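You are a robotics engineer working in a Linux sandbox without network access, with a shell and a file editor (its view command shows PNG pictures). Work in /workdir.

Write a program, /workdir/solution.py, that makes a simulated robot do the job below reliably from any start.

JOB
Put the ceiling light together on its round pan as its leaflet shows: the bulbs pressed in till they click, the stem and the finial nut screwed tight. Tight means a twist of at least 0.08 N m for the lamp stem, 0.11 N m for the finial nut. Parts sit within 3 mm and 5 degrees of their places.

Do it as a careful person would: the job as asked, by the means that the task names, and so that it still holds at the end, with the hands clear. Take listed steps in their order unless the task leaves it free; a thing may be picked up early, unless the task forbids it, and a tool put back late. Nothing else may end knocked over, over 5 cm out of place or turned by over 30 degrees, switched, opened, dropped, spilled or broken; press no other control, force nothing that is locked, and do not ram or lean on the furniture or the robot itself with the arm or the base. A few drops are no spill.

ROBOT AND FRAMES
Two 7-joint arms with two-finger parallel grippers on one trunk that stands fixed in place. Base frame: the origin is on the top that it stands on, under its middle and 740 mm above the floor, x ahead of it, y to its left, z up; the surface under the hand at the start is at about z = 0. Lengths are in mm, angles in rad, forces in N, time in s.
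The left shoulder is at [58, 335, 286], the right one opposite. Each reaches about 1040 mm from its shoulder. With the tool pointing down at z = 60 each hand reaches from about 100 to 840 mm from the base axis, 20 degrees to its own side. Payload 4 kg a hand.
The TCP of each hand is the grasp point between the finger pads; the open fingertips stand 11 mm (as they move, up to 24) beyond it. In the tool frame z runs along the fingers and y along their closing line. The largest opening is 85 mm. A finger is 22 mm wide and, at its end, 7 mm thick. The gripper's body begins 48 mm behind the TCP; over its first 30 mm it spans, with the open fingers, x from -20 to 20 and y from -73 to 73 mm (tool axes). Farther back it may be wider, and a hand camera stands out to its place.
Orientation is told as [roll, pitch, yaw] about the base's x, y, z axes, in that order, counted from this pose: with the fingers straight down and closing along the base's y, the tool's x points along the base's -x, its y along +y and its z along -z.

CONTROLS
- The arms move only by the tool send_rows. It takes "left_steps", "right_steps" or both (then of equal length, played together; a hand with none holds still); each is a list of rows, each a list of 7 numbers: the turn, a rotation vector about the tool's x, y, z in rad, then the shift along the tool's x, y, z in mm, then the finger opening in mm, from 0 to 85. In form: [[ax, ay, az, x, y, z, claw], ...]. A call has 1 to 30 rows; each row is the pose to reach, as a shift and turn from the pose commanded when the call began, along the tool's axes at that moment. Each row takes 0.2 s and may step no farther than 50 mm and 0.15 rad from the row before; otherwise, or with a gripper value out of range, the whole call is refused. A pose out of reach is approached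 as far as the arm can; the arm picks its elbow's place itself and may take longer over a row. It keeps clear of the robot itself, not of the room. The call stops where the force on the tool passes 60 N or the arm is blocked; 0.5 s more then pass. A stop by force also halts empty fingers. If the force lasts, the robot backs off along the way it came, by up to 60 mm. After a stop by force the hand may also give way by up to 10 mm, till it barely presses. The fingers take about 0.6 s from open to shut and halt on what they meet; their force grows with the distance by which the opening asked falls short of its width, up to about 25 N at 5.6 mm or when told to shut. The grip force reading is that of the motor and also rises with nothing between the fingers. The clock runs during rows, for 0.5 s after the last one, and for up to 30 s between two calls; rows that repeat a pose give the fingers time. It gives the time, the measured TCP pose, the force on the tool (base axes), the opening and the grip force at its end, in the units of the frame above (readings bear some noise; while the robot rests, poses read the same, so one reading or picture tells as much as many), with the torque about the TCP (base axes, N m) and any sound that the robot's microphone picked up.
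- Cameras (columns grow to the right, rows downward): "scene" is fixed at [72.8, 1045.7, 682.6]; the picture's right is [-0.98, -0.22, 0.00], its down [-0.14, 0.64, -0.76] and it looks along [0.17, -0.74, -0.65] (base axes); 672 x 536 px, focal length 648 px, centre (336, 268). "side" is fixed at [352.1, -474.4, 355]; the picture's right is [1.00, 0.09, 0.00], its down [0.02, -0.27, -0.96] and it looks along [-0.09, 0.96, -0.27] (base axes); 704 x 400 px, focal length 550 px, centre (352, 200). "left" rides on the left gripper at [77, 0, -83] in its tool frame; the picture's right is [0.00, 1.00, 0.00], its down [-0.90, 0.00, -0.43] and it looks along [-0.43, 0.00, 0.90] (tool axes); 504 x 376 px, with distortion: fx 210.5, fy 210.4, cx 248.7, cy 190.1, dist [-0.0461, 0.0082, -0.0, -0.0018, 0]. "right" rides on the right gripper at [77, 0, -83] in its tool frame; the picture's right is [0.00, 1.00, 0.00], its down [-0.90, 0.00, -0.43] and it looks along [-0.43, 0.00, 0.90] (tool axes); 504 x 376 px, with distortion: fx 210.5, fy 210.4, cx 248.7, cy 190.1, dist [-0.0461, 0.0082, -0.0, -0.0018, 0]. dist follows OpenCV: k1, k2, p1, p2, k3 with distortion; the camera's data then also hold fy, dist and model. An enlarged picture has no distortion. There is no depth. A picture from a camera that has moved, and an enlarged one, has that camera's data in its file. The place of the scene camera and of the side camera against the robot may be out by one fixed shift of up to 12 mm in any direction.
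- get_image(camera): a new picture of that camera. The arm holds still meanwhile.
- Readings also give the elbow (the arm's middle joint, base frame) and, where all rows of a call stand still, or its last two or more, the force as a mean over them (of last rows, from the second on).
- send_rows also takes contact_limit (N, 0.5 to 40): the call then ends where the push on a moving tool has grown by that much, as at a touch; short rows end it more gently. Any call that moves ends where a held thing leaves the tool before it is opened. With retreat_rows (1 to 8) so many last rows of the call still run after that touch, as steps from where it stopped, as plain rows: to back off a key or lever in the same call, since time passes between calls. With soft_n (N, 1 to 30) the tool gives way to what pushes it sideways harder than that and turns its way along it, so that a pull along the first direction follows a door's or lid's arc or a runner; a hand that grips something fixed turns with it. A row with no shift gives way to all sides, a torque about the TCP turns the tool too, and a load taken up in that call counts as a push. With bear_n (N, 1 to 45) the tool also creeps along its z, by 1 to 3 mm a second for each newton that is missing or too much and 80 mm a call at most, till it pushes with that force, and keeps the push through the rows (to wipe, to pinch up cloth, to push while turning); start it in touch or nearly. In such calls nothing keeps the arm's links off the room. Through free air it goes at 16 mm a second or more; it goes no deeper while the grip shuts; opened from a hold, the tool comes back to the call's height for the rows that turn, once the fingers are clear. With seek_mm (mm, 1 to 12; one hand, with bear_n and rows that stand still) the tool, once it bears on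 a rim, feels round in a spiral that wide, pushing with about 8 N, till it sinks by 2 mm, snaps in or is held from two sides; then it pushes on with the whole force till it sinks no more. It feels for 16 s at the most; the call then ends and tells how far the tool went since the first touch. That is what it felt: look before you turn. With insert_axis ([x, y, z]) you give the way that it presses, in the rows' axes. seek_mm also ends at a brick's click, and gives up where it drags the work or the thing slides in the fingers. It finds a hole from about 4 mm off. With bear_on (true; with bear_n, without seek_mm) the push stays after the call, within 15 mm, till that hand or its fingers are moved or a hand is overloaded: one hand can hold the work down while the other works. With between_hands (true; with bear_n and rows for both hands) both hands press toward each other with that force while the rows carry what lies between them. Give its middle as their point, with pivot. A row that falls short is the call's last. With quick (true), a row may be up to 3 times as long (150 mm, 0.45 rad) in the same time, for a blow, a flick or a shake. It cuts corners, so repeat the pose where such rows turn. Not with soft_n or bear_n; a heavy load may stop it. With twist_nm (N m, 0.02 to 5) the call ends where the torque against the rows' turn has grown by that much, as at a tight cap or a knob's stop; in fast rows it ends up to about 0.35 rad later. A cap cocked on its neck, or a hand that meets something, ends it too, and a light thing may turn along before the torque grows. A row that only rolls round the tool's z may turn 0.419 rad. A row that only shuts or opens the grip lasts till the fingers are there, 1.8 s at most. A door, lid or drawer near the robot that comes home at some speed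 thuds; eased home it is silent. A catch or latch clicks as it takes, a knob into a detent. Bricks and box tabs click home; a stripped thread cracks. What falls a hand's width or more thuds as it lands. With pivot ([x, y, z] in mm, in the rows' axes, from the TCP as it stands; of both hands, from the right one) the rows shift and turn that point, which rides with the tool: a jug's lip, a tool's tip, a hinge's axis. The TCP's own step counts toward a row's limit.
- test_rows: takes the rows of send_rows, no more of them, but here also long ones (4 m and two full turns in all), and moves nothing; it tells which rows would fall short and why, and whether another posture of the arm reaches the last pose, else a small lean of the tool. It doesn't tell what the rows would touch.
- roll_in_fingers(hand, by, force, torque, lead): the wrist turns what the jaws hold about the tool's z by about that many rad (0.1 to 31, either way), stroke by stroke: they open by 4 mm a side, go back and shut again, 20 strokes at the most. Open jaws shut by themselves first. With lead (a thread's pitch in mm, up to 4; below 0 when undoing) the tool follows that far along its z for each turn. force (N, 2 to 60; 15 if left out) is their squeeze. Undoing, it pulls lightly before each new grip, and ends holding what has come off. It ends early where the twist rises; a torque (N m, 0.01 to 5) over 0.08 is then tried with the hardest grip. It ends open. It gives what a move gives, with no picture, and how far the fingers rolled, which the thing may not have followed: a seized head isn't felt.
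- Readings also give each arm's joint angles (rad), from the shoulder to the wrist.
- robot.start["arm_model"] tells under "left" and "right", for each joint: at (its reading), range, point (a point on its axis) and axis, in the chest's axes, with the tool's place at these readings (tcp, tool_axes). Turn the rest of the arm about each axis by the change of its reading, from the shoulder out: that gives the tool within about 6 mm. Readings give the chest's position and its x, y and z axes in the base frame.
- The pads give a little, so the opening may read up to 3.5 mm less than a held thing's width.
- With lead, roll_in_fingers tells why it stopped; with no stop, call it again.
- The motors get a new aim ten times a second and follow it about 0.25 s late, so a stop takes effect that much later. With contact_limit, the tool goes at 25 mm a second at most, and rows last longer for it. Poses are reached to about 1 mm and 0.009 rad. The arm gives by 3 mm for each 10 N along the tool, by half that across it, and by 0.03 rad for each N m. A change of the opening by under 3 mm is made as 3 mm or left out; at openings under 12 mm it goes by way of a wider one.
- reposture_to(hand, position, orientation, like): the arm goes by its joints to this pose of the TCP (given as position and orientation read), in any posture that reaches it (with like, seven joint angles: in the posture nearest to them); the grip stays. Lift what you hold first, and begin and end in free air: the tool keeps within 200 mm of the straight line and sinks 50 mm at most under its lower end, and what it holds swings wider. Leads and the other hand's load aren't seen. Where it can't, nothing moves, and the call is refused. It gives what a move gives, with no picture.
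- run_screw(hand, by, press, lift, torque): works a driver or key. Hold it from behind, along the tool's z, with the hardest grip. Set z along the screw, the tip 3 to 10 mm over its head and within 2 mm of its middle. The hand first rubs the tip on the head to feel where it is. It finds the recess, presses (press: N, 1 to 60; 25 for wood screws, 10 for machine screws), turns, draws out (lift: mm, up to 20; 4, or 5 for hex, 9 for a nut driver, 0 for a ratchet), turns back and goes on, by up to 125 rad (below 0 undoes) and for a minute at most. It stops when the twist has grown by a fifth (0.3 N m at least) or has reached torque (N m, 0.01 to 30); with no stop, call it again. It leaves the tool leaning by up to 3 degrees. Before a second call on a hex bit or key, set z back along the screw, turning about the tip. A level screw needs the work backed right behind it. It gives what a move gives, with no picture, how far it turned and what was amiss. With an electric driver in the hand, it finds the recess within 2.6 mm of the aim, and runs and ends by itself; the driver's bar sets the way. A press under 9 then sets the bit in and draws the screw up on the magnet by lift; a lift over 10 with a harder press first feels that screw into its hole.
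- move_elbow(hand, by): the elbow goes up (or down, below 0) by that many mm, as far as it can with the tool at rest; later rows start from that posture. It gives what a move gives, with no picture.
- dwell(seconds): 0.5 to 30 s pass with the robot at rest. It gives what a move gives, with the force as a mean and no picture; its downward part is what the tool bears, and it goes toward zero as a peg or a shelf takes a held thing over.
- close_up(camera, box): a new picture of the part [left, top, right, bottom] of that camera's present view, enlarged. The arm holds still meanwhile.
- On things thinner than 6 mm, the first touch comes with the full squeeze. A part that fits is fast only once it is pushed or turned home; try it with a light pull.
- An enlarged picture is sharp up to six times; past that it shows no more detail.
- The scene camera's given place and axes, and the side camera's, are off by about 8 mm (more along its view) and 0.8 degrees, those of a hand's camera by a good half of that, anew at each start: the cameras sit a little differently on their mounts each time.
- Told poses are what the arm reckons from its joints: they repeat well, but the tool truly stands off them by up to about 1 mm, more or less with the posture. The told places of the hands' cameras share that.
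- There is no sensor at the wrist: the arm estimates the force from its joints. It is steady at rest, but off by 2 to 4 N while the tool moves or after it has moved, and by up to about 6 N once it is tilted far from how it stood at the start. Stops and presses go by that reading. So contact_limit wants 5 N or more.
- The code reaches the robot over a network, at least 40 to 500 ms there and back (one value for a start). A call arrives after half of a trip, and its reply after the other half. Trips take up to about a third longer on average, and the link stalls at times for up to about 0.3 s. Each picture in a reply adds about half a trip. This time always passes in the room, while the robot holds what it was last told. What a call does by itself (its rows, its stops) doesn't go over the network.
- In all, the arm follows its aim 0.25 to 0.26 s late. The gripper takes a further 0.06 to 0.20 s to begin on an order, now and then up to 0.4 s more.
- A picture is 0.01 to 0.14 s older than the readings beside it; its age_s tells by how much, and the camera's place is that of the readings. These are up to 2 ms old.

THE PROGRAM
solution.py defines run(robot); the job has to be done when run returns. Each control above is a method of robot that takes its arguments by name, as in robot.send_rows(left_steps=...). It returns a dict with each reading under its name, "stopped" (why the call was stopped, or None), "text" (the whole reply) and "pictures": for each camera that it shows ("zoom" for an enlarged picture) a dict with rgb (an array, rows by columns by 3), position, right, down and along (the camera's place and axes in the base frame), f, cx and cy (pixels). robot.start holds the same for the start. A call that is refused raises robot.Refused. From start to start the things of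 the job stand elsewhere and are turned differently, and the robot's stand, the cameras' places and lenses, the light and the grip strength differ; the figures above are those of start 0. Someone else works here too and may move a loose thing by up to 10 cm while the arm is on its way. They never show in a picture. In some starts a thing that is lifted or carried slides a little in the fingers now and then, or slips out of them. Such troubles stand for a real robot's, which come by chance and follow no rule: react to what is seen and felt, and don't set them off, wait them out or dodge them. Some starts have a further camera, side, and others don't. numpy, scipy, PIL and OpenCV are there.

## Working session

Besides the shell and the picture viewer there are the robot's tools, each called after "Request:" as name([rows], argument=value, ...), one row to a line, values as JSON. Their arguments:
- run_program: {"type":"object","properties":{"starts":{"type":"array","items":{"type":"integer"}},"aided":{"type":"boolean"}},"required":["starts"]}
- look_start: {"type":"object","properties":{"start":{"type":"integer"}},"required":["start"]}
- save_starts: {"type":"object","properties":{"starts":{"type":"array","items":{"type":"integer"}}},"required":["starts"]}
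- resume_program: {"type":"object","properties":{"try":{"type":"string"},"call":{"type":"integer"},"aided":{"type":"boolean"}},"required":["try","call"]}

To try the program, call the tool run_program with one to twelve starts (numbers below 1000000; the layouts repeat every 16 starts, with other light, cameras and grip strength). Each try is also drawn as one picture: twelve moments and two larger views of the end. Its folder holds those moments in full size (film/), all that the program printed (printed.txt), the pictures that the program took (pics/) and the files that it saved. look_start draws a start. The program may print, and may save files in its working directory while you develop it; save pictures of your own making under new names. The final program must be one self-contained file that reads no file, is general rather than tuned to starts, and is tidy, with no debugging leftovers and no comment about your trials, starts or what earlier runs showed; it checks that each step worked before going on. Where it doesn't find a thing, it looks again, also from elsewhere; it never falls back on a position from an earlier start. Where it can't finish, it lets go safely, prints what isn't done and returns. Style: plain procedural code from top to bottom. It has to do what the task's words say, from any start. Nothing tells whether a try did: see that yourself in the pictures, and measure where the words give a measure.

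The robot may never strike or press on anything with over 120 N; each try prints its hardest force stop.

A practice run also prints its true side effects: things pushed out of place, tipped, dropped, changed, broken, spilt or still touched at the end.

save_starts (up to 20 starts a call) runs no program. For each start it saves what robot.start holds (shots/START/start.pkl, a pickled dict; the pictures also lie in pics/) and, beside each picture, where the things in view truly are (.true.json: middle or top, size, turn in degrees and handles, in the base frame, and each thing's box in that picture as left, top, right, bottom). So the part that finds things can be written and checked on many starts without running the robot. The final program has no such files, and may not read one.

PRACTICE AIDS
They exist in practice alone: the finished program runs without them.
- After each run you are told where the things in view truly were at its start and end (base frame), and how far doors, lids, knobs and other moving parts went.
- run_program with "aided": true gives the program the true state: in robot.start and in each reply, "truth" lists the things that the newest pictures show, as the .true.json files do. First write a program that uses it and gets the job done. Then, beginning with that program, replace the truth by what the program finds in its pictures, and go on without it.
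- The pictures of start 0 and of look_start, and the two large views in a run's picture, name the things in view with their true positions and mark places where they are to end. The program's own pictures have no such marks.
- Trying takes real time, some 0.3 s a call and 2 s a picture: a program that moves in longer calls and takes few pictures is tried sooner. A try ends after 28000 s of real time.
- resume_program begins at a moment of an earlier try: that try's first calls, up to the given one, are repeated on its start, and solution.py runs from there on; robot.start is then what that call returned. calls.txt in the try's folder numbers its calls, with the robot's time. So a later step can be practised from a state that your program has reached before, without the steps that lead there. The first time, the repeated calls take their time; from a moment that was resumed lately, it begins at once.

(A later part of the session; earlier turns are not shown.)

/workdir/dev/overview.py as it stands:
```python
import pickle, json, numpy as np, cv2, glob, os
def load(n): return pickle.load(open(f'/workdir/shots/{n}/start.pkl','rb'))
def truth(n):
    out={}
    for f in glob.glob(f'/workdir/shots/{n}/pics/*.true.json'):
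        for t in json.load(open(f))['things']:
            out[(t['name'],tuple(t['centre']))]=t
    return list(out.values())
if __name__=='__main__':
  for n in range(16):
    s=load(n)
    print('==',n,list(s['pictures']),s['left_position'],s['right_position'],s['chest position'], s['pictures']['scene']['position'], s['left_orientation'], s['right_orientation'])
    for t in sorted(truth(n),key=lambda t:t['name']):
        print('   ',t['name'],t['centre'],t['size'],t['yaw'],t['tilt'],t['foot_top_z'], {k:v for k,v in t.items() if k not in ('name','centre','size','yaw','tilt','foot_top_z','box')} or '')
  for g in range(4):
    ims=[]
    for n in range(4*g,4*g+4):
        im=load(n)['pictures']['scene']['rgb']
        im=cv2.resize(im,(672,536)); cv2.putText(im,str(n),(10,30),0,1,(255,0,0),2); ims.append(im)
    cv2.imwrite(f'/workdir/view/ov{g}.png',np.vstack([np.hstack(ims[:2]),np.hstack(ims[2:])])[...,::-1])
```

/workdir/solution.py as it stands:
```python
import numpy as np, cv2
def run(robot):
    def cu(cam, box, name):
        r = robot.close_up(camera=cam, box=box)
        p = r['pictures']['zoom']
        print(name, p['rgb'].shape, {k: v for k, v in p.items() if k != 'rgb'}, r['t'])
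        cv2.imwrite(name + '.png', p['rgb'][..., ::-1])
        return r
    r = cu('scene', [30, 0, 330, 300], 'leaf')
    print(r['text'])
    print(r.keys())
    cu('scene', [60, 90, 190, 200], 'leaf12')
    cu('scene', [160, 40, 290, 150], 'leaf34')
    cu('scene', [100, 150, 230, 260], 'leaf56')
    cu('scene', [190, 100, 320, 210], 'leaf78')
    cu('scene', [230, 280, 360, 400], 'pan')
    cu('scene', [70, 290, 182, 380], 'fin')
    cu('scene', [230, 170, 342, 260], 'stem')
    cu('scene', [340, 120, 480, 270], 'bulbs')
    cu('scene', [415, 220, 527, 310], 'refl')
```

Request:
run_program(starts=[8], aided=true)

```text
start 8: the program crashed; ended at 0 s after 1 calls; force stops 0; side effects: none; picture: runs/002_start8/film.png
truly, at the start (base frame, mm): lamp pan middle [263.0, 149.0, 15.0], turned -89.0 degrees; reflector middle [152.0, -169.0, 20.0], turned 60.0 degrees; dome shade middle [276.0, 365.0, 59.0], turned -173.0 degrees; trim ring middle [471.0, 382.0, 4.0], turned 91.0 degrees; light bulb middle [333.0, -242.0, 11.0], turned -156.0 degrees; light bulb middle [467.0, -255.0, 11.0], turned -67.0 degrees; light bulb middle [290.0, -80.0, 11.0], turned 24.0 degrees; lamp stem middle [444.0, 41.0, 68.0], turned -85.0 degrees; finial nut middle [449.0, 277.0, 13.0], turned -38.0 degrees; stem block middle [444.0, 41.0, 13.0], turned -85.0 degrees; bulb block middle [420.0, -90.0, 9.0], turned -90.0 degrees; leaflet middle [614.0, 58.0, 133.0], turned -90.0 degrees; sign post middle [355.0, -320.0, 47.0], turned -90.0 degrees; ball cap middle [270.0, -325.0, 18.0], turned -90.0 degrees
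truly, at the end (base frame, mm): lamp pan middle [263.0, 149.0, 15.0], turned -89.0 degrees; reflector middle [152.0, -169.0, 20.0], turned 60.0 degrees; dome shade middle [276.0, 365.0, 59.0], turned -173.0 degrees; trim ring middle [471.0, 382.0, 4.0], turned 91.0 degrees; light bulb middle [333.0, -242.0, 11.0], turned -156.0 degrees; light bulb middle [467.0, -255.0, 11.0], turned -67.0 degrees; light bulb middle [290.0, -80.0, 11.0], turned 24.0 degrees; lamp stem middle [444.0, 41.0, 68.0], turned -85.0 degrees; finial nut middle [449.0, 277.0, 13.0], turned -38.0 degrees; stem block middle [444.0, 41.0, 13.0], turned -85.0 degrees; bulb block middle [420.0, -90.0, 9.0], turned -90.0 degrees; leaflet middle [614.0, 58.0, 133.0], turned -90.0 degrees; sign post middle [355.0, -320.0, 47.0], turned -90.0 degrees; ball cap middle [270.0, -325.0, 18.0], turned -90.0 degrees
Traceback (most recent call last):
  File "solution.py", line 9, in run
    r = cu('scene', [30, 0, 330, 300], 'leaf')
  File "solution.py", line 6, in cu
    print(name, p['rgb'].shape, {k: v for k, v in p.items() if k != 'rgb'}, r['t'])
                                                                            ~^^^^^
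KeyError: 't'
```

```bash
cd /workdir; sed -i "s/, r\['t'\])/, r.get('t'))/" solution.py; ls -R runs | head -30
```

```text
runs:
002_start8

runs/002_start8:
calls.txt
film
film.png
pics
printed.txt
solution.py

runs/002_start8/film:
00_0s.png
01_0s.png
02_0s.png
03_0s.png
04_0s.png
05_0s.png
06_0s.png
07_0s.png
08_0s.png
09_0s.png
10_0s.png
11_0s.png

runs/002_start8/pics:
000_left.json
000_left.png
000_right.json
000_right.png
```

Request:
run_program(starts=[8], aided=true)

```text
start 8: the program ran to its end; ended at 5 s after 10 calls; force stops 0; side effects: none; picture: runs/003_start8/film.png
truly, at the start (base frame, mm): lamp pan middle [263.0, 149.0, 15.0], turned -89.0 degrees; reflector middle [152.0, -169.0, 20.0], turned 60.0 degrees; dome shade middle [276.0, 365.0, 59.0], turned -173.0 degrees; trim ring middle [471.0, 382.0, 4.0], turned 91.0 degrees; light bulb middle [333.0, -242.0, 11.0], turned -156.0 degrees; light bulb middle [467.0, -255.0, 11.0], turned -67.0 degrees; light bulb middle [290.0, -80.0, 11.0], turned 24.0 degrees; lamp stem middle [444.0, 41.0, 68.0], turned -85.0 degrees; finial nut middle [449.0, 277.0, 13.0], turned -38.0 degrees; stem block middle [444.0, 41.0, 13.0], turned -85.0 degrees; bulb block middle [420.0, -90.0, 9.0], turned -90.0 degrees; leaflet middle [614.0, 58.0, 133.0], turned -90.0 degrees; sign post middle [355.0, -320.0, 47.0], turned -90.0 degrees; ball cap middle [270.0, -325.0, 18.0], turned -90.0 degrees
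truly, at the end (base frame, mm): lamp pan middle [263.0, 149.0, 15.0], turned -89.0 degrees; reflector middle [152.0, -169.0, 20.0], turned 60.0 degrees; dome shade middle [276.0, 365.0, 59.0], turned -173.0 degrees; trim ring middle [471.0, 382.0, 4.0], turned 91.0 degrees; light bulb middle [333.0, -242.0, 11.0], turned -156.0 degrees; light bulb middle [467.0, -255.0, 11.0], turned -67.0 degrees; light bulb middle [290.0, -80.0, 11.0], turned 24.0 degrees; lamp stem middle [444.0, 41.0, 68.0], turned -85.0 degrees; finial nut middle [449.0, 277.0, 13.0], turned -38.0 degrees; stem block middle [444.0, 41.0, 13.0], turned -85.0 degrees; bulb block middle [420.0, -90.0, 9.0], turned -90.0 degrees; leaflet middle [614.0, 58.0, 133.0], turned -90.0 degrees; sign post middle [355.0, -320.0, 47.0], turned -90.0 degrees; ball cap middle [270.0, -325.0, 18.0], turned -90.0 degrees
0.065} None
1.79 times; it has an f, cx and cy of its own
dict_keys(['stopped', 'text', '1.79 times; it has an f, cx and cy of its own', 'truth', 'pictures'])
leaf12 (536, 672, 3) {'position': array([-115. ,  447.2,  909.9]), 'right': array([-0.7119, -0.7023,  0.    ]), 'down': array([-0.5856,  0.5935, -0.5521]), 'along': array([ 0.3877, -0.393 , -0.8338]), 'f': 2998.4, 'cx': 1364.1, 'cy': 867.3, 'age_s': 0.06} None
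leaf34 (536, 672, 3) {'position': array([-115. ,  447.2,  909.9]), 'right': array([-0.7119, -0.7023,  0.    ]), 'down': array([-0.5856,  0.5935, -0.5521]), 'along': array([ 0.3877, -0.393 , -0.8338]), 'f': 2998.4, 'cx': 876.9, 'cy': 1111.0, 'age_s': 0.045} None
leaf56 (536, 672, 3) {'position': array([-115. ,  447.2,  909.9]), 'right': array([-0.7119, -0.7023,  0.    ]), 'down': array([-0.5856,  0.5935, -0.5521]), 'along': array([ 0.3877, -0.393 , -0.8338]), 'f': 2998.4, 'cx': 1169.2, 'cy': 575.0, 'age_s': 0.05} None
leaf78 (536, 672, 3) {'position': array([-115. ,  447.2,  909.9]), 'right': array([-0.7119, -0.7023,  0.    ]), 'down': array([-0.5856,  0.5935, -0.5521]), 'along': array([ 0.3877, -0.393 , -0.8338]), 'f': 2998.4, 'cx': 730.7, 'cy': 818.6, 'age_s': 0.082} None
pan (536, 672, 3) {'position': array([-115. ,  447.2,  909.9]), 'right': array([-0.7119, -0.7023,  0.    ]), 'down': array([-0.5856,  0.5935, -0.5521]), 'along': array([ 0.3877, -0.393 , -0.8338]), 'f': 2748.6, 'cx': 519.1, 'cy': -53.6, 'age_s': 0.051} None
fin (536, 672, 3) {'position': array([-115. ,  447.2,  909.9]), 'right': array([-0.7119, -0.7023,  0.    ]), 'down': array([-0.5856,  0.5935, -0.5521]), 'along': array([ 0.3877, -0.393 , -0.8338]), 'f': 3664.7, 'cx': 1586.7, 'cy': -131.0, 'age_s': 0.046} None
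stem (536, 672, 3) {'position': array([-115. ,  447.2,  909.9]), 'right': array([-0.7119, -0.7023,  0.    ]), 'down': array([-0.5856,  0.5935, -0.5521]), 'along': array([ 0.3877, -0.393 , -0.8338]), 'f': 3664.7, 'cx': 633.8, 'cy': 583.6, 'age_s': 0.042} None
bulbs (536, 672, 3) {'position': array([-115. ,  447.2,  909.9]), 'right': array([-0.7119, -0.7023,  0.    ]), 'down': array([-0.5856,  0.5935, -0.5521]), 'along': array([ 0.3877, -0.393 , -0.8338]), 'f': 2198.8, 'cx': 71.6, 'cy': 528.9, 'age_s': 0.083} None
refl (536, 672, 3) {'position': array([-115. ,  447.2,  909.9]), 'right': array([-0.7119, -0.7023,  0.    ]), 'down': array([-0.5856,  0.5935, -0.5521]), 'along': array([ 0.3877, -0.393 , -0.8338]), 'f': 3664.7, 'cx': -468.0, 'cy': 285.9, 'age_s': 0.072} None
```

```bash
cd /workdir; ls runs/003_start8 runs/003_start8/pics . pics; cat > dev/mont.py <<'E'
import sys, cv2, numpy as np
out=sys.argv[1]; cols=int(sys.argv[2]); scale=float(sys.argv[3]); fs=sys.argv[4:]
ims=[cv2.imread(f) for f in fs]
ims=[cv2.resize(i,None,fx=scale,fy=scale,interpolation=cv2.INTER_AREA if scale<1 else cv2.INTER_CUBIC) for i in ims]
h=max(i.shape[0] for i in ims); w=max(i.shape[1] for i in ims)
rows=(len(ims)+cols-1)//cols
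M=np.zeros((rows*h,cols*w,3),np.uint8)
for k,i in enumerate(ims):
    cv2.putText(i,fs[k].split('/')[-1][:-4],(4,14),0,0.45,(0,255,255),1)
    M[k//cols*h:k//cols*h+i.shape[0],k%cols*w:k%cols*w+i.shape[1]]=i
cv2.imwrite(out,M)
E
cd runs/003_start8; python3 ../../dev/mont.py /workdir/view/a.png 2 1 leaf12.png leaf34.png leaf56.png leaf78.png;  python3 ../../dev/mont.py /workdir/view/b.png 2 1 pan.png fin.png stem.png bulbs.png
```

```text
.:
dev
pics
runs
shots
solution.py
start0
view

pics:

runs/003_start8:
bulbs.png
calls.txt
film
film.png
fin.png
leaf.png
leaf12.png
leaf34.png
leaf56.png
leaf78.png
pan.png
pics
printed.txt
refl.png
solution.py
stem.png

runs/003_start8/pics:
000_left.json
000_left.png
000_right.json
000_right.png
000_scene.json
000_scene.png
000_side.json
000_side.png
001_zoom.json
001_zoom.png
002_zoom.json
002_zoom.png
003_zoom.json
003_zoom.png
004_zoom.json
004_zoom.png
005_zoom.json
005_zoom.png
006_zoom.json
006_zoom.png
007_zoom.json
007_zoom.png
008_zoom.json
008_zoom.png
009_zoom.json
009_zoom.png
010_zoom.json
010_zoom.png
```

View /workdir/view/a.png

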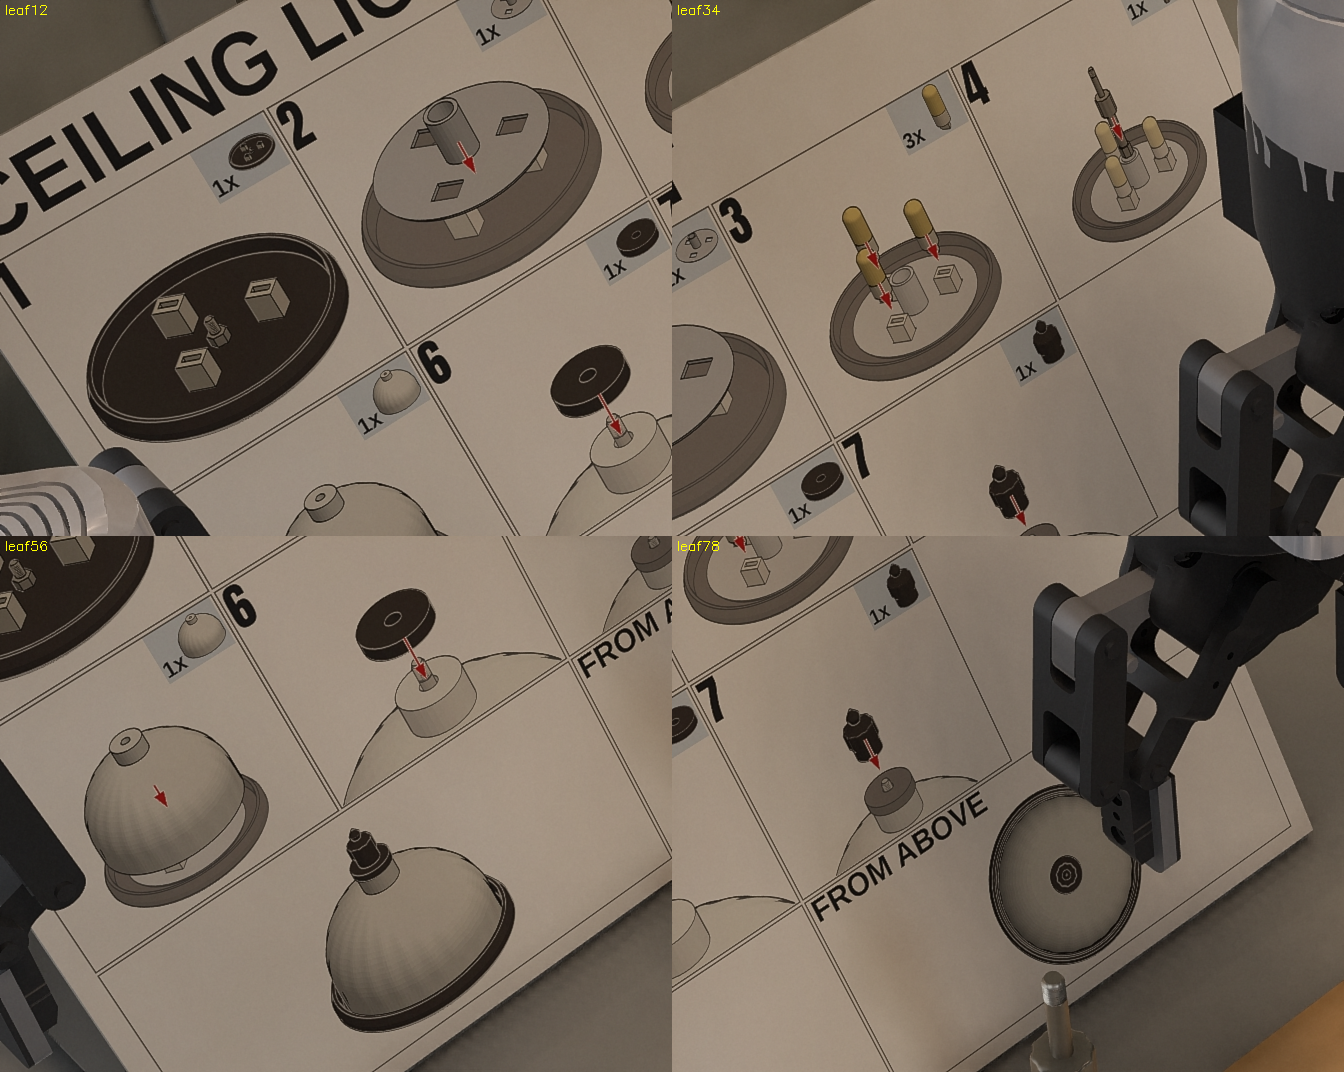

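View /workdir/view/b.png

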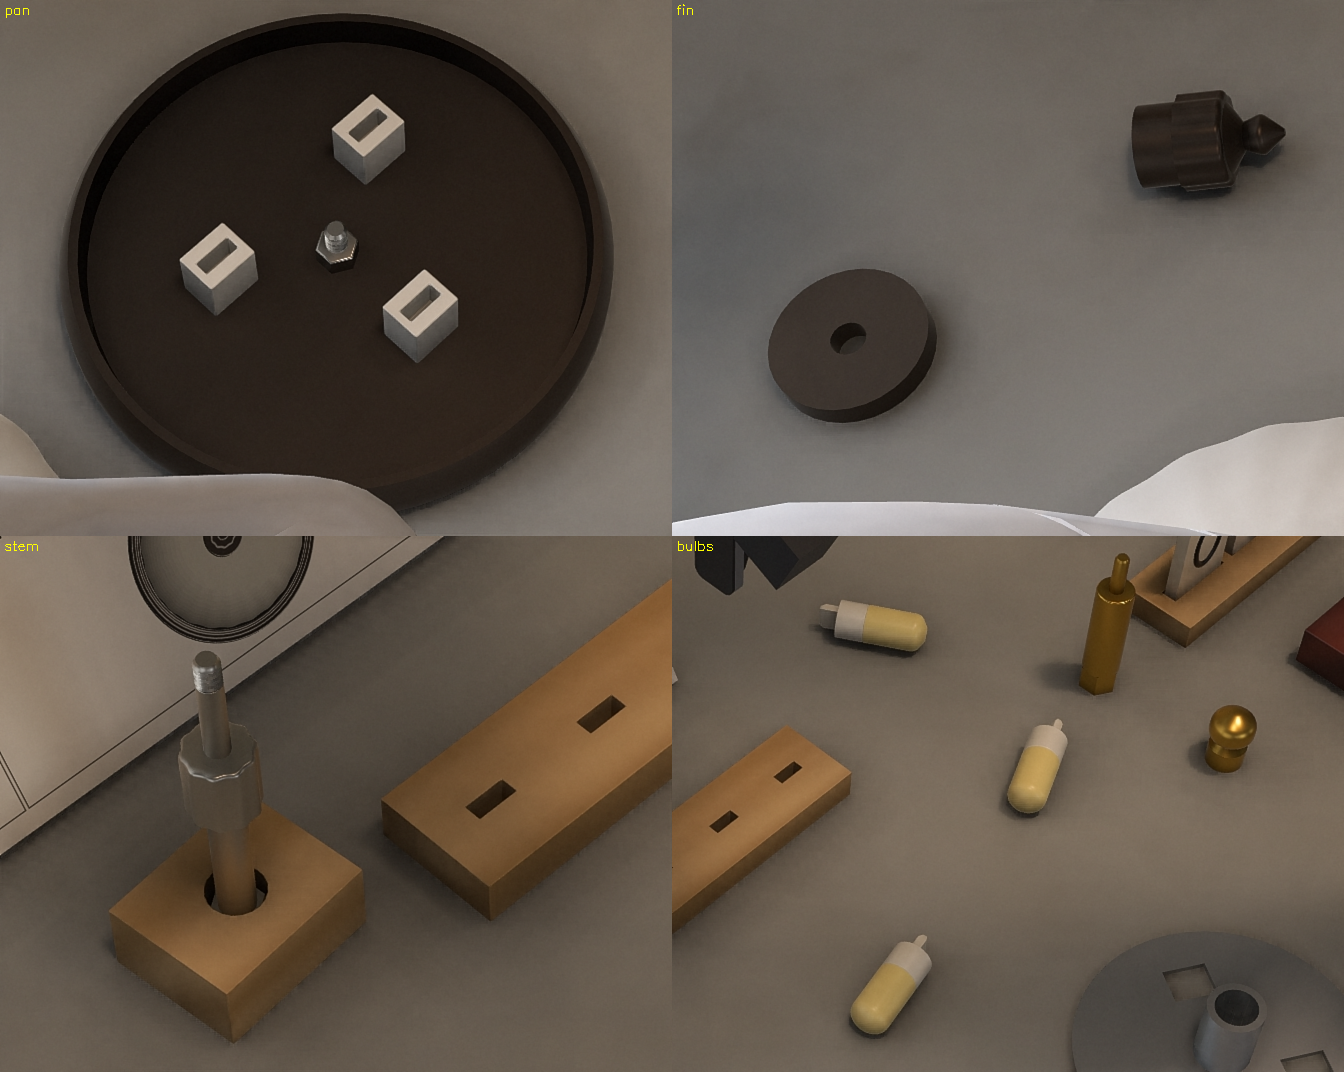

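View /workdir/runs/003_start8/film.png

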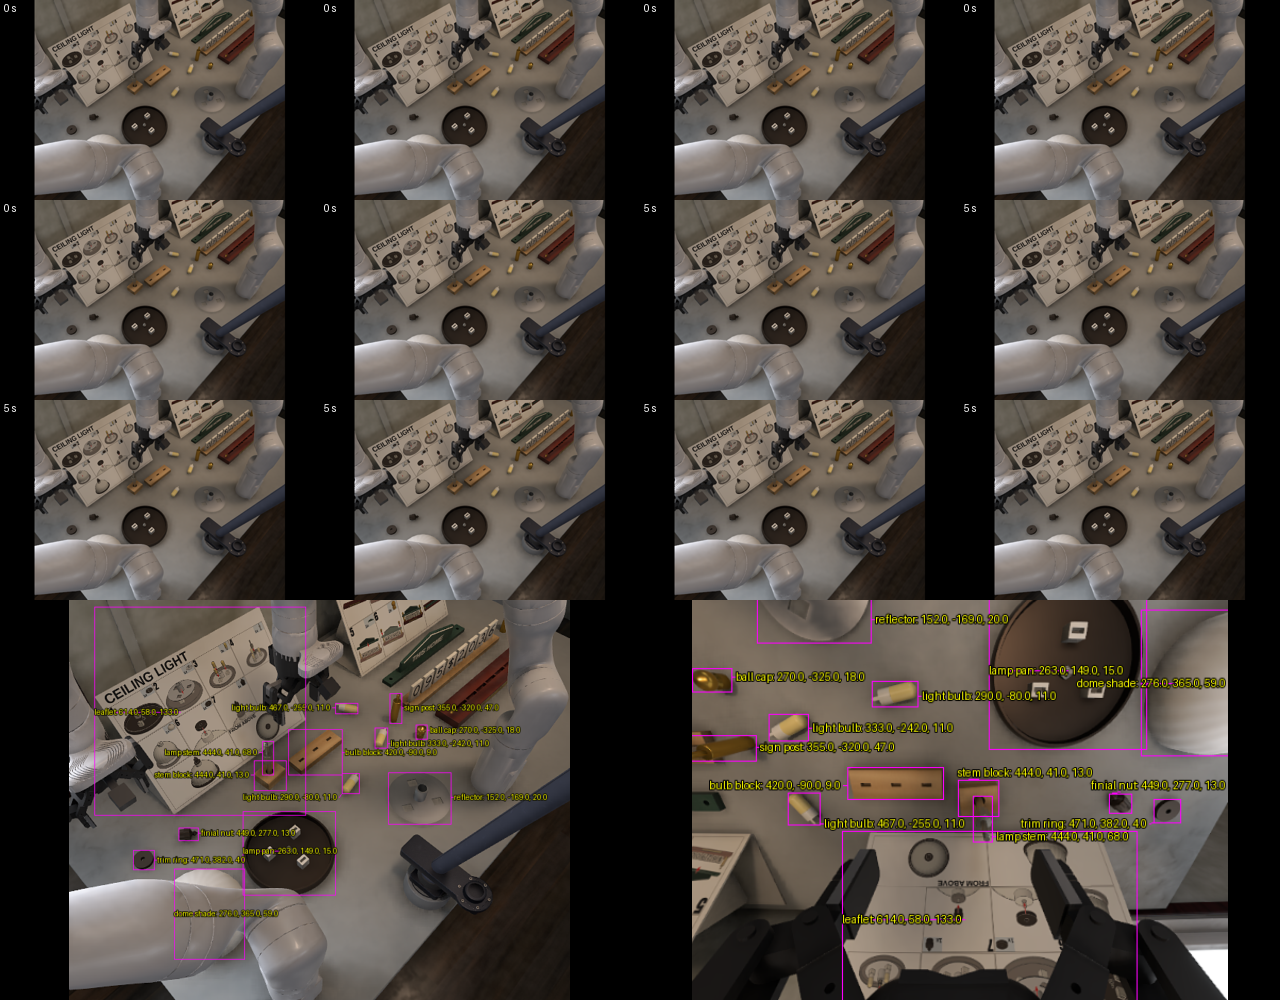

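```bash
cd /workdir
cat > solution.py <<'E'
import numpy as np, cv2, time
from scipy.spatial.transform import Rotation as Rot
R0 = np.diag([-1., 1, -1])
def run(robot):
    st = {'r': robot.start}
    def pose(h):
        r = st['r']
        return np.array(r[h + '_position']), Rot.from_euler('xyz', r[h + '_orientation']).as_matrix() @ R0
    def rows_to(h, p, R, w, n=None):
        p0, Ra = pose(h)
        d = Ra.T @ (np.array(p) - p0); rv = Rot.from_matrix(Ra.T @ R).as_rotvec()
        n = n or int(max(1, np.ceil(np.linalg.norm(d) / 45), np.ceil(np.linalg.norm(rv) / 0.14)))
        return [list(map(float, [*(rv * k / n), *(d * k / n), w])) for k in range(1, n + 1)]
    def move(h, p, R, w=85, **k):
        t = time.time()
        r = robot.send_rows(**{h + '_steps': rows_to(h, p, R, w)}, **k)
        st['r'] = r
        print('move', h, p, '->', r[h + '_position'], r[h + '_orientation'], r['stopped'], list(r['pictures']), r['t'], round(time.time() - t, 2))
        return r
    def down(y): return Rot.from_euler('z', y, degrees=True).as_matrix() @ R0
    r = move('left', [400, 480, 300], down(0))
    print(r['text']); print(r.keys())
    for p in ([238, 350, 80], [262, 389, 80], [280, 389, 80], [223, 467, 45], [223, 467, 105], [223, 467, 165]):
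        for y in (0, -60):
            t = robot.test_rows(left_steps=rows_to('left', p, down(y), 85, 10))
            print('TEST left', p, y, t['text'])
    for p in ([238, 350, 45], [262, 389, 80], [250, 370, 80], [238, 350, 200], [238, 350, 260]):
        t = robot.test_rows(right_steps=rows_to('right', p, down(0), 85, 10))
        print('TEST right', p, t['text'])
    print(t.keys())
    t = time.time(); r = robot.get_image(camera='left'); print(r['text'], r.keys(), time.time() - t)
    r = move('left', [400, 470, 300], down(0))
    r = move('left', [400, 469, 300], down(0))
    r = move('left', [400, 468.5, 300], down(0))
    r = move('left', [400, 468, 300], down(0))
    r = move('left', [400, 468, 300], down(0), 20)
    r = move('left', [400, 468, 300], down(0), 0)
    print(r['text'])
    r = robot.dwell(seconds=1); print(r['text'])
E
```

```text
(no output)
```

Request:
run_program(starts=[0], aided=true)

```text
start 0: the program ran to its end; ended at 11 s after 26 calls; force stops 0; side effects: none; picture: runs/004_start0/film.png
truly, at the start (base frame, mm): lamp pan middle [238.0, 350.0, 15.0], turned -96.0 degrees; reflector middle [143.0, 122.0, 20.0], turned 164.0 degrees; dome shade middle [174.0, 603.0, 59.0], turned 10.0 degrees; trim ring middle [421.0, 505.0, 4.0], turned -91.0 degrees; light bulb middle [417.0, 504.0, 19.0], turned 83.0 degrees; light bulb middle [521.0, 134.0, 11.0], turned -31.0 degrees; light bulb middle [296.0, 121.0, 11.0], turned -180.0 degrees; lamp stem middle [419.0, 375.0, 68.0], turned -105.0 degrees; finial nut middle [480.0, 286.0, 13.0], turned 6.0 degrees; sign post middle [355.0, -20.0, 47.0], turned -90.0 degrees; zero tile middle [359.0, -108.0, 38.0], turned -90.0 degrees; ball cap middle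 [270.0, -25.0, 18.0], turned -90.0 degrees; nine tile middle [359.0, -160.0, 38.0], turned -90.0 degrees; bulb block middle [420.0, 210.0, 9.0], turned -90.0 degrees; five tile middle [359.0, -212.0, 38.0], turned -90.0 degrees; leaflet middle [613.0, 404.0, 133.0], turned -89.0 degrees
truly, at the end (base frame, mm): lamp pan middle [238.0, 350.0, 15.0], turned -96.0 degrees; reflector middle [143.0, 122.0, 20.0], turned 164.0 degrees; dome shade middle [174.0, 603.0, 59.0], turned 10.0 degrees; trim ring middle [421.0, 505.0, 4.0], turned -91.0 degrees; light bulb middle [417.0, 504.0, 19.0], turned 83.0 degrees; light bulb middle [521.0, 134.0, 11.0], turned -31.0 degrees; light bulb middle [296.0, 121.0, 11.0], turned -180.0 degrees; lamp stem middle [419.0, 375.0, 68.0], turned -105.0 degrees; finial nut middle [480.0, 286.0, 13.0], turned 6.0 degrees; sign post middle [355.0, -20.0, 47.0], turned -90.0 degrees; zero tile middle [359.0, -108.0, 38.0], turned -90.0 degrees; ball cap middle [270.0, -25.0, 18.0], turned -90.0 degrees; nine tile middle [359.0, -160.0, 38.0], turned -90.0 degrees; stem block middle [419.0, 375.0, 13.0], turned -105.0 degrees; leaflet middle [613.0, 404.0, 133.0], turned -89.0 degrees; bulb block middle [420.0, 210.0, 9.0], turned -90.0 degrees
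 every row is in reach
TEST right [238, 350, 260] right hand would fall short: row 10 (row 10: joint 4 at its end (1 is at the shoulder); short by 30.0 mm and 0.0 rad; no clear posture reaches the last pose from here; it does with the tool turned by [0.262, 0.0, 0.0] rad about the base axes)
dict_keys(['stopped', 'text', 'right hand would fall short', 'truth', 'pictures'])
taken dict_keys(['stopped', 'text', 'taken', 'truth', 'pictures']) 0.9371099472045898
move left [400, 470, 300] -> [399.8, 470.0, 300.0] [0.0, 0.0, 0.0] None [] 4.4 0.86
move left [400, 469, 300] -> [400.4, 469.1, 299.6] [0.0, 0.0, 0.002] None [] 5.2 0.52
move left [400, 468.5, 300] -> [399.5, 468.9, 299.5] [0.0, 0.0, 0.002] None [] 6.0 0.96
move left [400, 468, 300] -> [400.3, 467.7, 300.1] [0.0, 0.0, -0.009] None [] 6.9 0.57
move left [400, 468, 300] -> [400.1, 467.7, 300.2] [0.0, 0.0, 0.005] None [] 8.2 0.78
move left [400, 468, 300] -> [399.9, 468.4, 300.0] [0.0, 0.0, -0.003] None [] 9.0 0.55
t: 9.0
left_position: [399.9, 468.4, 300.0]
left_orientation: [0.0, 0.0, -0.003]
left_ft_force: [0.7, -1.0, -0.3]
left_ft_torque: [0.11, 0.3, 0.07]
left_width: 0.0
left_gripper_force: 20.5
left_joint angles: [-0.049, 0.159, 0.405, 1.719, -0.065, 1.278, -2.672]
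left_elbow: [128.0, 338.9, 701.0]
right_position: [376.1, 20.6, 245.5]
right_orientation: [0.001, -0.002, 0.002]
right_ft_force: [0.0, -0.1, 0.2]
right_ft_torque: [-0.06, 0.06, -0.01]
right_width: 85.1
right_gripper_force: 0.0
right_joint angles: [0.82, 0.436, -0.021, 1.499, 0.009, 1.204, 2.3]
right_elbow: [185.0, -203.9, 666.8]
left joints allow a turn about the tool's z of: [5.934, -0.349]
chest position: [0.1, 0.1, 285.9]
chest axes: [[1.0, 0.0, 0.0], [0.0, 1.0, 0.0], [0.0, 0.0, 1.0]]
t: 10.6
left_position: [400.0, 468.0, 299.9]
left_orientation: [0.0, 0.0, -0.003]
left_ft_force: [0.7, -0.8, -0.2]
left_mean force: [0.74, -0.85, -0.32]
left_ft_torque: [0.08, 0.28, 0.08]
left_width: 0.0
left_gripper_force: 19.8
left_joint angles: [-0.047, 0.159, 0.403, 1.719, -0.065, 1.278, -2.672]
left_elbow: [128.0, 338.9, 701.0]
right_position: [376.1, 20.6, 245.5]
right_orientation: [0.001, -0.002, 0.002]
right_ft_force: [0.0, -0.1, 0.2]
right_mean force: [0.01, -0.08, 0.2]
right_ft_torque: [-0.03, 0.07, 0.01]
right_width: 85.1
right_gripper_force: 0.1
right_joint angles: [0.82, 0.436, -0.021, 1.499, 0.009, 1.204, 2.3]
right_elbow: [185.0, -203.9, 666.8]
chest position: [0.1, 0.1, 285.9]
chest axes: [[1.0, 0.0, 0.0], [0.0, 1.0, 0.0], [0.0, 0.0, 1.0]]
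```

```bash
cd /workdir; cat runs/004_start0/printed.txt; cat runs/004_start0/calls.txt | head -5 | cut -c1-300; ls runs/004_start0/pics
```

```text
move left [400, 480, 300] -> [400.0, 479.9, 300.5] [0.002, -0.002, 0.0] None [] 1.4 0.97
t: 1.4
left_position: [400.0, 479.9, 300.5]
left_orientation: [0.002, -0.002, 0.0]
left_ft_force: [-0.3, 0.3, -0.6]
left_ft_torque: [-0.01, 0.03, 0.04]
left_width: 85.1
left_gripper_force: 0.1
left_joint angles: [-0.07, 0.168, 0.415, 1.709, -0.07, 1.279, -2.642]
left_elbow: [132.0, 340.9, 700.1]
right_position: [376.0, 20.5, 245.4]
right_orientation: [0.001, -0.002, 0.002]
right_ft_force: [-0.1, -0.1, 0.2]
right_ft_torque: [-0.05, 0.05, -0.01]
right_width: 85.1
right_gripper_force: 0.0
right_joint angles: [0.82, 0.436, -0.021, 1.499, 0.009, 1.204, 2.3]
right_elbow: [184.7, -204.2, 666.9]
left joints allow a turn about the tool's z of: [5.76, -0.349]
chest position: [0.1, 0.1, 285.9]
chest axes: [[1.0, 0.0, 0.0], [0.0, 1.0, 0.0], [0.0, 0.0, 1.0]]
dict_keys(['stopped', 'text', 't', 'left_position', 'left_orientation', 'left_ft_force', 'left_ft_torque', 'left_width', 'left_gripper_force', 'left_joint angles', 'left_elbow', 'right_position', 'right_orientation', 'right_ft_force', 'right_ft_torque', 'right_width', 'right_gripper_force', 'right_joint angles', 'right_elbow', "left joints allow a turn about the tool's z of", 'chest position', 'chest axes', 'truth', 'pictures'])
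TEST left [238, 350, 80] 0 left hand would fall short: row 9, 10 (row 9: joint 4, 7 at its end (1 is at the shoulder); short by 7.0 mm and 0.0 rad; no clear posture reaches the last pose from here; it does with the tool turned by [-0.192, 0.192, 0.0] rad about the base axes)
TEST left [238, 350, 80] -60 left hand would fall short: row 9, 10 (row 9: joint 4 at its end (1 is at the shoulder); short by 8.0 mm and 0.035 rad; no clear posture reaches the last pose from here; it does with the tool turned by [-0.122, 0.227, 0.0] rad about the base axes)
TEST left [262, 389, 80] 0 left hand would fall short: row 10 (row 10: joint 4, 7 at its end (1 is at the shoulder); short by 6.0 mm and 0.0 rad; another posture of the arm reaches the last pose)
TEST left [262, 389, 80] -60 every row is in reach
TEST left [280, 389, 80] 0 every row is in reach
TEST left [280, 389, 80] -60 every row is in reach
TEST left [223, 467, 45] 0 left hand would fall short: row 10 (row 10: joint 4 at its end (1 is at the shoulder); short by 27.0 mm and 0.0 rad; no clear posture reaches the last pose from here; it does with the tool turned by [-0.262, 0.0, 0.0] rad about the base axes)
TEST left [223, 467, 45] -60 left hand would fall short: row 10 (row 10: joint 4 at its end (1 is at the shoulder); short by 26.0 mm and 0.087 rad; no clear posture reaches the last pose from here; it does with the tool turned by [-0.122, 0.227, 0.0] rad about the base axes)
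TEST left [223, 467, 105] 0 every row is in reach
TEST left [223, 467, 105] -60 every row is in reach
TEST left [223, 467, 165] 0 every row is in reach
TEST left [223, 467, 165] -60 every row is in reach
TEST right [238, 350, 45] every row is in reach
TEST right [262, 389, 80] right hand would fall short: row 10 (row 10: joint 4 at its end (1 is at the shoulder); short by 23.0 mm and 0.0 rad; no clear posture reaches the last pose from here; it does with the tool turned by [0.262, 0.0, 0.0] rad about the base axes)
TEST right [250, 370, 80] every row is in reach
TEST right [238, 350, 200] every row is in reach
TEST right [238, 350, 260] right hand would fall short: row 10 (row 10: joint 4 at its end (1 is at the shoulder); short by 30.0 mm and 0.0 rad; no clear posture reaches the last pose from here; it does with the tool turned by [0.262, 0.0, 0.0] rad about the base axes)
dict_keys(['stopped', 'text', 'right hand would fall short', 'truth', 'pictures'])
taken dict_keys(['stopped', 'text', 'taken', 'truth', 'pictures']) 0.9371099472045898
move left [400, 470, 300] -> [399.8, 470.0, 300.0] [0.0, 0.0, 0.0] None [] 4.4 0.86
move left [400, 469, 300] -> [400.4, 469.1, 299.6] [0.0, 0.0, 0.002] None [] 5.2 0.52
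move left [400, 468.5, 300] -> [399.5, 468.9, 299.5] [0.0, 0.0, 0.002] None [] 6.0 0.96
move left [400, 468, 300] -> [400.3, 467.7, 300.1] [0.0, 0.0, -0.009] None [] 6.9 0.57
move left [400, 468, 300] -> [400.1, 467.7, 300.2] [0.0, 0.0, 0.005] None [] 8.2 0.78
move left [400, 468, 300] -> [399.9, 468.4, 300.0] [0.0, 0.0, -0.003] None [] 9.0 0.55
t: 9.0
left_position: [399.9, 468.4, 300.0]
left_orientation: [0.0, 0.0, -0.003]
left_ft_force: [0.7, -1.0, -0.3]
left_ft_torque: [0.11, 0.3, 0.07]
left_width: 0.0
left_gripper_force: 20.5
left_joint angles: [-0.049, 0.159, 0.405, 1.719, -0.065, 1.278, -2.672]
left_elbow: [128.0, 338.9, 701.0]
right_position: [376.1, 20.6, 245.5]
right_orientation: [0.001, -0.002, 0.002]
right_ft_force: [0.0, -0.1, 0.2]
right_ft_torque: [-0.06, 0.06, -0.01]
right_width: 85.1
right_gripper_force: 0.0
right_joint angles: [0.82, 0.436, -0.021, 1.499, 0.009, 1.204, 2.3]
right_elbow: [185.0, -203.9, 666.8]
left joints allow a turn about the tool's z of: [5.934, -0.349]
chest position: [0.1, 0.1, 285.9]
chest axes: [[1.0, 0.0, 0.0], [0.0, 1.0, 0.0], [0.0, 0.0, 1.0]]
t: 10.6
left_position: [400.0, 468.0, 299.9]
left_orientation: [0.0, 0.0, -0.003]
left_ft_force: [0.7, -0.8, -0.2]
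left_mean force: [0.74, -0.85, -0.32]
left_ft_torque: [0.08, 0.28, 0.08]
left_width: 0.0
left_gripper_force: 19.8
left_joint angles: [-0.047, 0.159, 0.403, 1.719, -0.065, 1.278, -2.672]
left_elbow: [128.0, 338.9, 701.0]
right_position: [376.1, 20.6, 245.5]
right_orientation: [0.001, -0.002, 0.002]
right_ft_force: [0.0, -0.1, 0.2]
right_mean force: [0.01, -0.08, 0.2]
right_ft_torque: [-0.03, 0.07, 0.01]
right_width: 85.1
right_gripper_force: 0.1
right_joint angles: [0.82, 0.436, -0.021, 1.499, 0.009, 1.204, 2.3]
right_elbow: [185.0, -203.9, 666.8]
chest position: [0.1, 0.1, 285.9]
chest axes: [[1.0, 0.0, 0.0], [0.0, 1.0, 0.0], [0.0, 0.0, 1.0]]
1 1.4 s send_rows
2 1.5 s test_rows
3 1.6 s test_rows
4 1.7 s test_rows
5 1.8 s test_rows
000_left.json
000_left.png
000_right.json
000_right.png
000_scene.json
000_scene.png
000_side.json
000_side.png
019_left.json
019_left.png
```

```bash
cd /workdir; mkdir -p exp; cat > exp/base.py <<'E'
import numpy as np, cv2, time, pickle
from scipy.spatial.transform import Rotation as Rot
R0 = np.diag([-1., 1, -1])
S = {}
def init(robot):
    S['robot'] = robot; S['r'] = robot.start; S['cmd'] = {h: pose(h) for h in ('left', 'right')}
    S['w'] = {h: min(85, robot.start[h + '_width']) for h in ('left', 'right')}; S['log'] = []
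def pose(h):
    r = S['r']
    return np.array(r[h + '_position']), Rot.from_euler('xyz', r[h + '_orientation']).as_matrix() @ R0
def down(y, tilt=0):
    return Rot.from_euler('z', y, degrees=True).as_matrix() @ R0 @ Rot.from_euler('y', tilt, degrees=True).as_matrix()
def rows_to(h, p, R, w, n=None, step=45):
    p0, Ra = S['cmd'][h]
    d = Ra.T @ (np.array(p) - p0); rv = Rot.from_matrix(Ra.T @ R).as_rotvec()
    n = n or int(max(1, np.ceil(np.linalg.norm(d) / step), np.ceil(np.linalg.norm(rv) / 0.14)))
    return [list(map(float, [*(rv * k / n), *(d * k / n), w])) for k in range(1, n + 1)]
def show(tag, h, r):
    extra = {k: v for k, v in r.items() if not k.startswith(('left_', 'right_', 'chest', 'truth', 'pictures', 'text', 'stopped', 'left joints', 'right joints')) and k != 't'}
    print(tag, h, r[h + '_position'], r[h + '_orientation'], 'w', r[h + '_width'], 'g', r[h + '_gripper_force'], 'F', r[h + '_ft_force'], 'T', r[h + '_ft_torque'], 'q7', r[h + '_joint angles'][6], r['stopped'], r['t'], extra or '')
def move(h, p=None, R=None, w=None, n=None, step=45, hold=0, **k):
    p = S['cmd'][h][0] if p is None else np.array(p, float); R = S['cmd'][h][1] if R is None else R
    if w is not None: S['w'][h] = w
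    rows = rows_to(h, p, R, S['w'][h], n, step); rows += rows[-1:] * hold
    r = S['robot'].send_rows(**{h + '_steps': rows}, **k)
    S['r'] = r
    S['cmd'][h] = (p, R)
    if r['stopped'] or np.linalg.norm(pose(h)[0] - p) > 8 or 'bear_n' in k: S['cmd'][h] = pose(h)
    show('move %s' % np.round(p, 1), h, r)
    return r
def grip(h, w): return move(h, w=w, hold=2)
def repost(h, p, R, like=None):
    o = Rot.from_matrix(R @ R0).as_euler('xyz')
    k = {} if like is None else {'like': [float(v) for v in like]}
    r = S['robot'].reposture_to(hand=h, position=[float(v) for v in p], orientation=[float(v) for v in o], **k)
    S['r'] = r; S['cmd'][h] = (np.array(p, float), R); show('repost', h, r); return r
def keep(name, p, r):
    S['log'].append(dict(name=name, pic=p, state={k: v for k, v in S['r'].items() if k not in ('pictures', 'truth')}, truth=r.get('truth')))
    cv2.imwrite(name + '.png', p['rgb'][..., ::-1]); return p
def snap(cam, name):
    r = S['robot'].get_image(camera=cam); return keep(name, r['pictures'][cam], r)
def zoombox(cam, box, name):
    r = S['robot'].close_up(camera=cam, box=[float(b) for b in box]); return keep(name, r['pictures']['zoom'], r)
def zoom(cam, P, k, name):
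    c = S['robot'].start['pictures'][cam] if cam in S['robot'].start.get('pictures', {}) else None
    if cam in ('left', 'right'):
        p, R = pose(cam); o = p + R @ [77, 0, -83]
        A = np.array([[0, 1, 0], [-.9027, 0, -.4303], [-.4303, 0, .9027]]) @ R.T
        f, cx, cy, W, H = 210.5, 248.7, 190.1, 504, 376
    else:
        o = c['position']; A = np.array([c['right'], c['down'], c['along']]); f, cx, cy = c['f'], c['cx'], c['cy']; H, W = c['rgb'].shape[:2]
    v = A @ (np.array(P) - o); u = np.array([cx, cy]) + f * v[:2] / v[2]
    hw = np.array([W, H]) / 2 / k; u = np.clip(u, hw, [W, H] - hw)
    return zoombox(cam, [*(u - hw), *(u + hw)], name)
def done():
    pickle.dump(S['log'], open('log.pkl', 'wb'))
E
cat > exp/e2.py <<'E'
def run(robot):
    init(robot)
    move('left', [400, 640, 330], down(-20))
    h = 'right'
    move(h, [330, 100, 250], down(20))
    for w in (85, 40, 0):
        grip(h, w)
        snap(h, f'f{w}_full')
        zoombox(h, [90, 180, 410, 376], f'f{w}_a')
        zoombox(h, [110, 200, 250, 305], f'f{w}_l')
        zoombox(h, [250, 200, 390, 305], f'f{w}_r')
    grip(h, 85)
    # calibration views of the pan
    for i, (p, y, t) in enumerate([([230, 320, 170], 100, 0), ([230, 330, 170], 150, 0), ([230, 330, 170], 200, 0), ([230, 330, 170], 250, 0), ([230, 330, 170], 300, 0), ([230, 330, 170], 340, 0),
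                                   ([230, 310, 200], 300, 15), ([230, 300, 120], 250, 0), ([230, 300, 120], 200, 0), ([230, 300, 150], 160, 20)]):
        move(h, p, down(y, t))
        zoom(h, [238, 350, 30], 2 if p[2] > 140 else 1.6, f'c{i}')
        zoom(h, [238, 350, 20], 6, f'd{i}')
    move(h, [300, 150, 200], down(90))
    move(h, [300, 120, 110], down(90))
    zoom(h, [296, 121, 11], 3, 'bulb0')
    move(h, [300, 130, 110], down(180))
    zoom(h, [296, 121, 11], 3, 'bulb1')
    move(h, [170, 122, 150], down(180))
    zoom(h, [143, 122, 11], 1.7, 'refl0')
    zoom(h, [143, 122, 30], 5, 'refl0z')
    move(h, [170, 122, 150], down(270))
    zoom(h, [143, 122, 11], 1.7, 'refl1')
    zoom(h, [143, 122, 30], 5, 'refl1z')
    move(h, [330, 100, 250], down(170))
    move(h, [330, 100, 250], down(40))
    zoom('scene', [330, 100, 330], 2.5, 'g0')
    zoom('side', [330, 100, 330], 1.3, 'g1')
    move(h, [330, 0, 150], down(5))
    zoom('side', [330, 0, 250], 1.0, 'g2')
    move(h, [330, 0, 150], down(95))
    zoom('side', [330, 0, 250], 1.0, 'g3')
    grip(h, 21)
    zoom('side', [330, 0, 250], 1.0, 'g4')
    done()
E
cat exp/base.py exp/e2.py > solution.py
```

```text
(no output)
```

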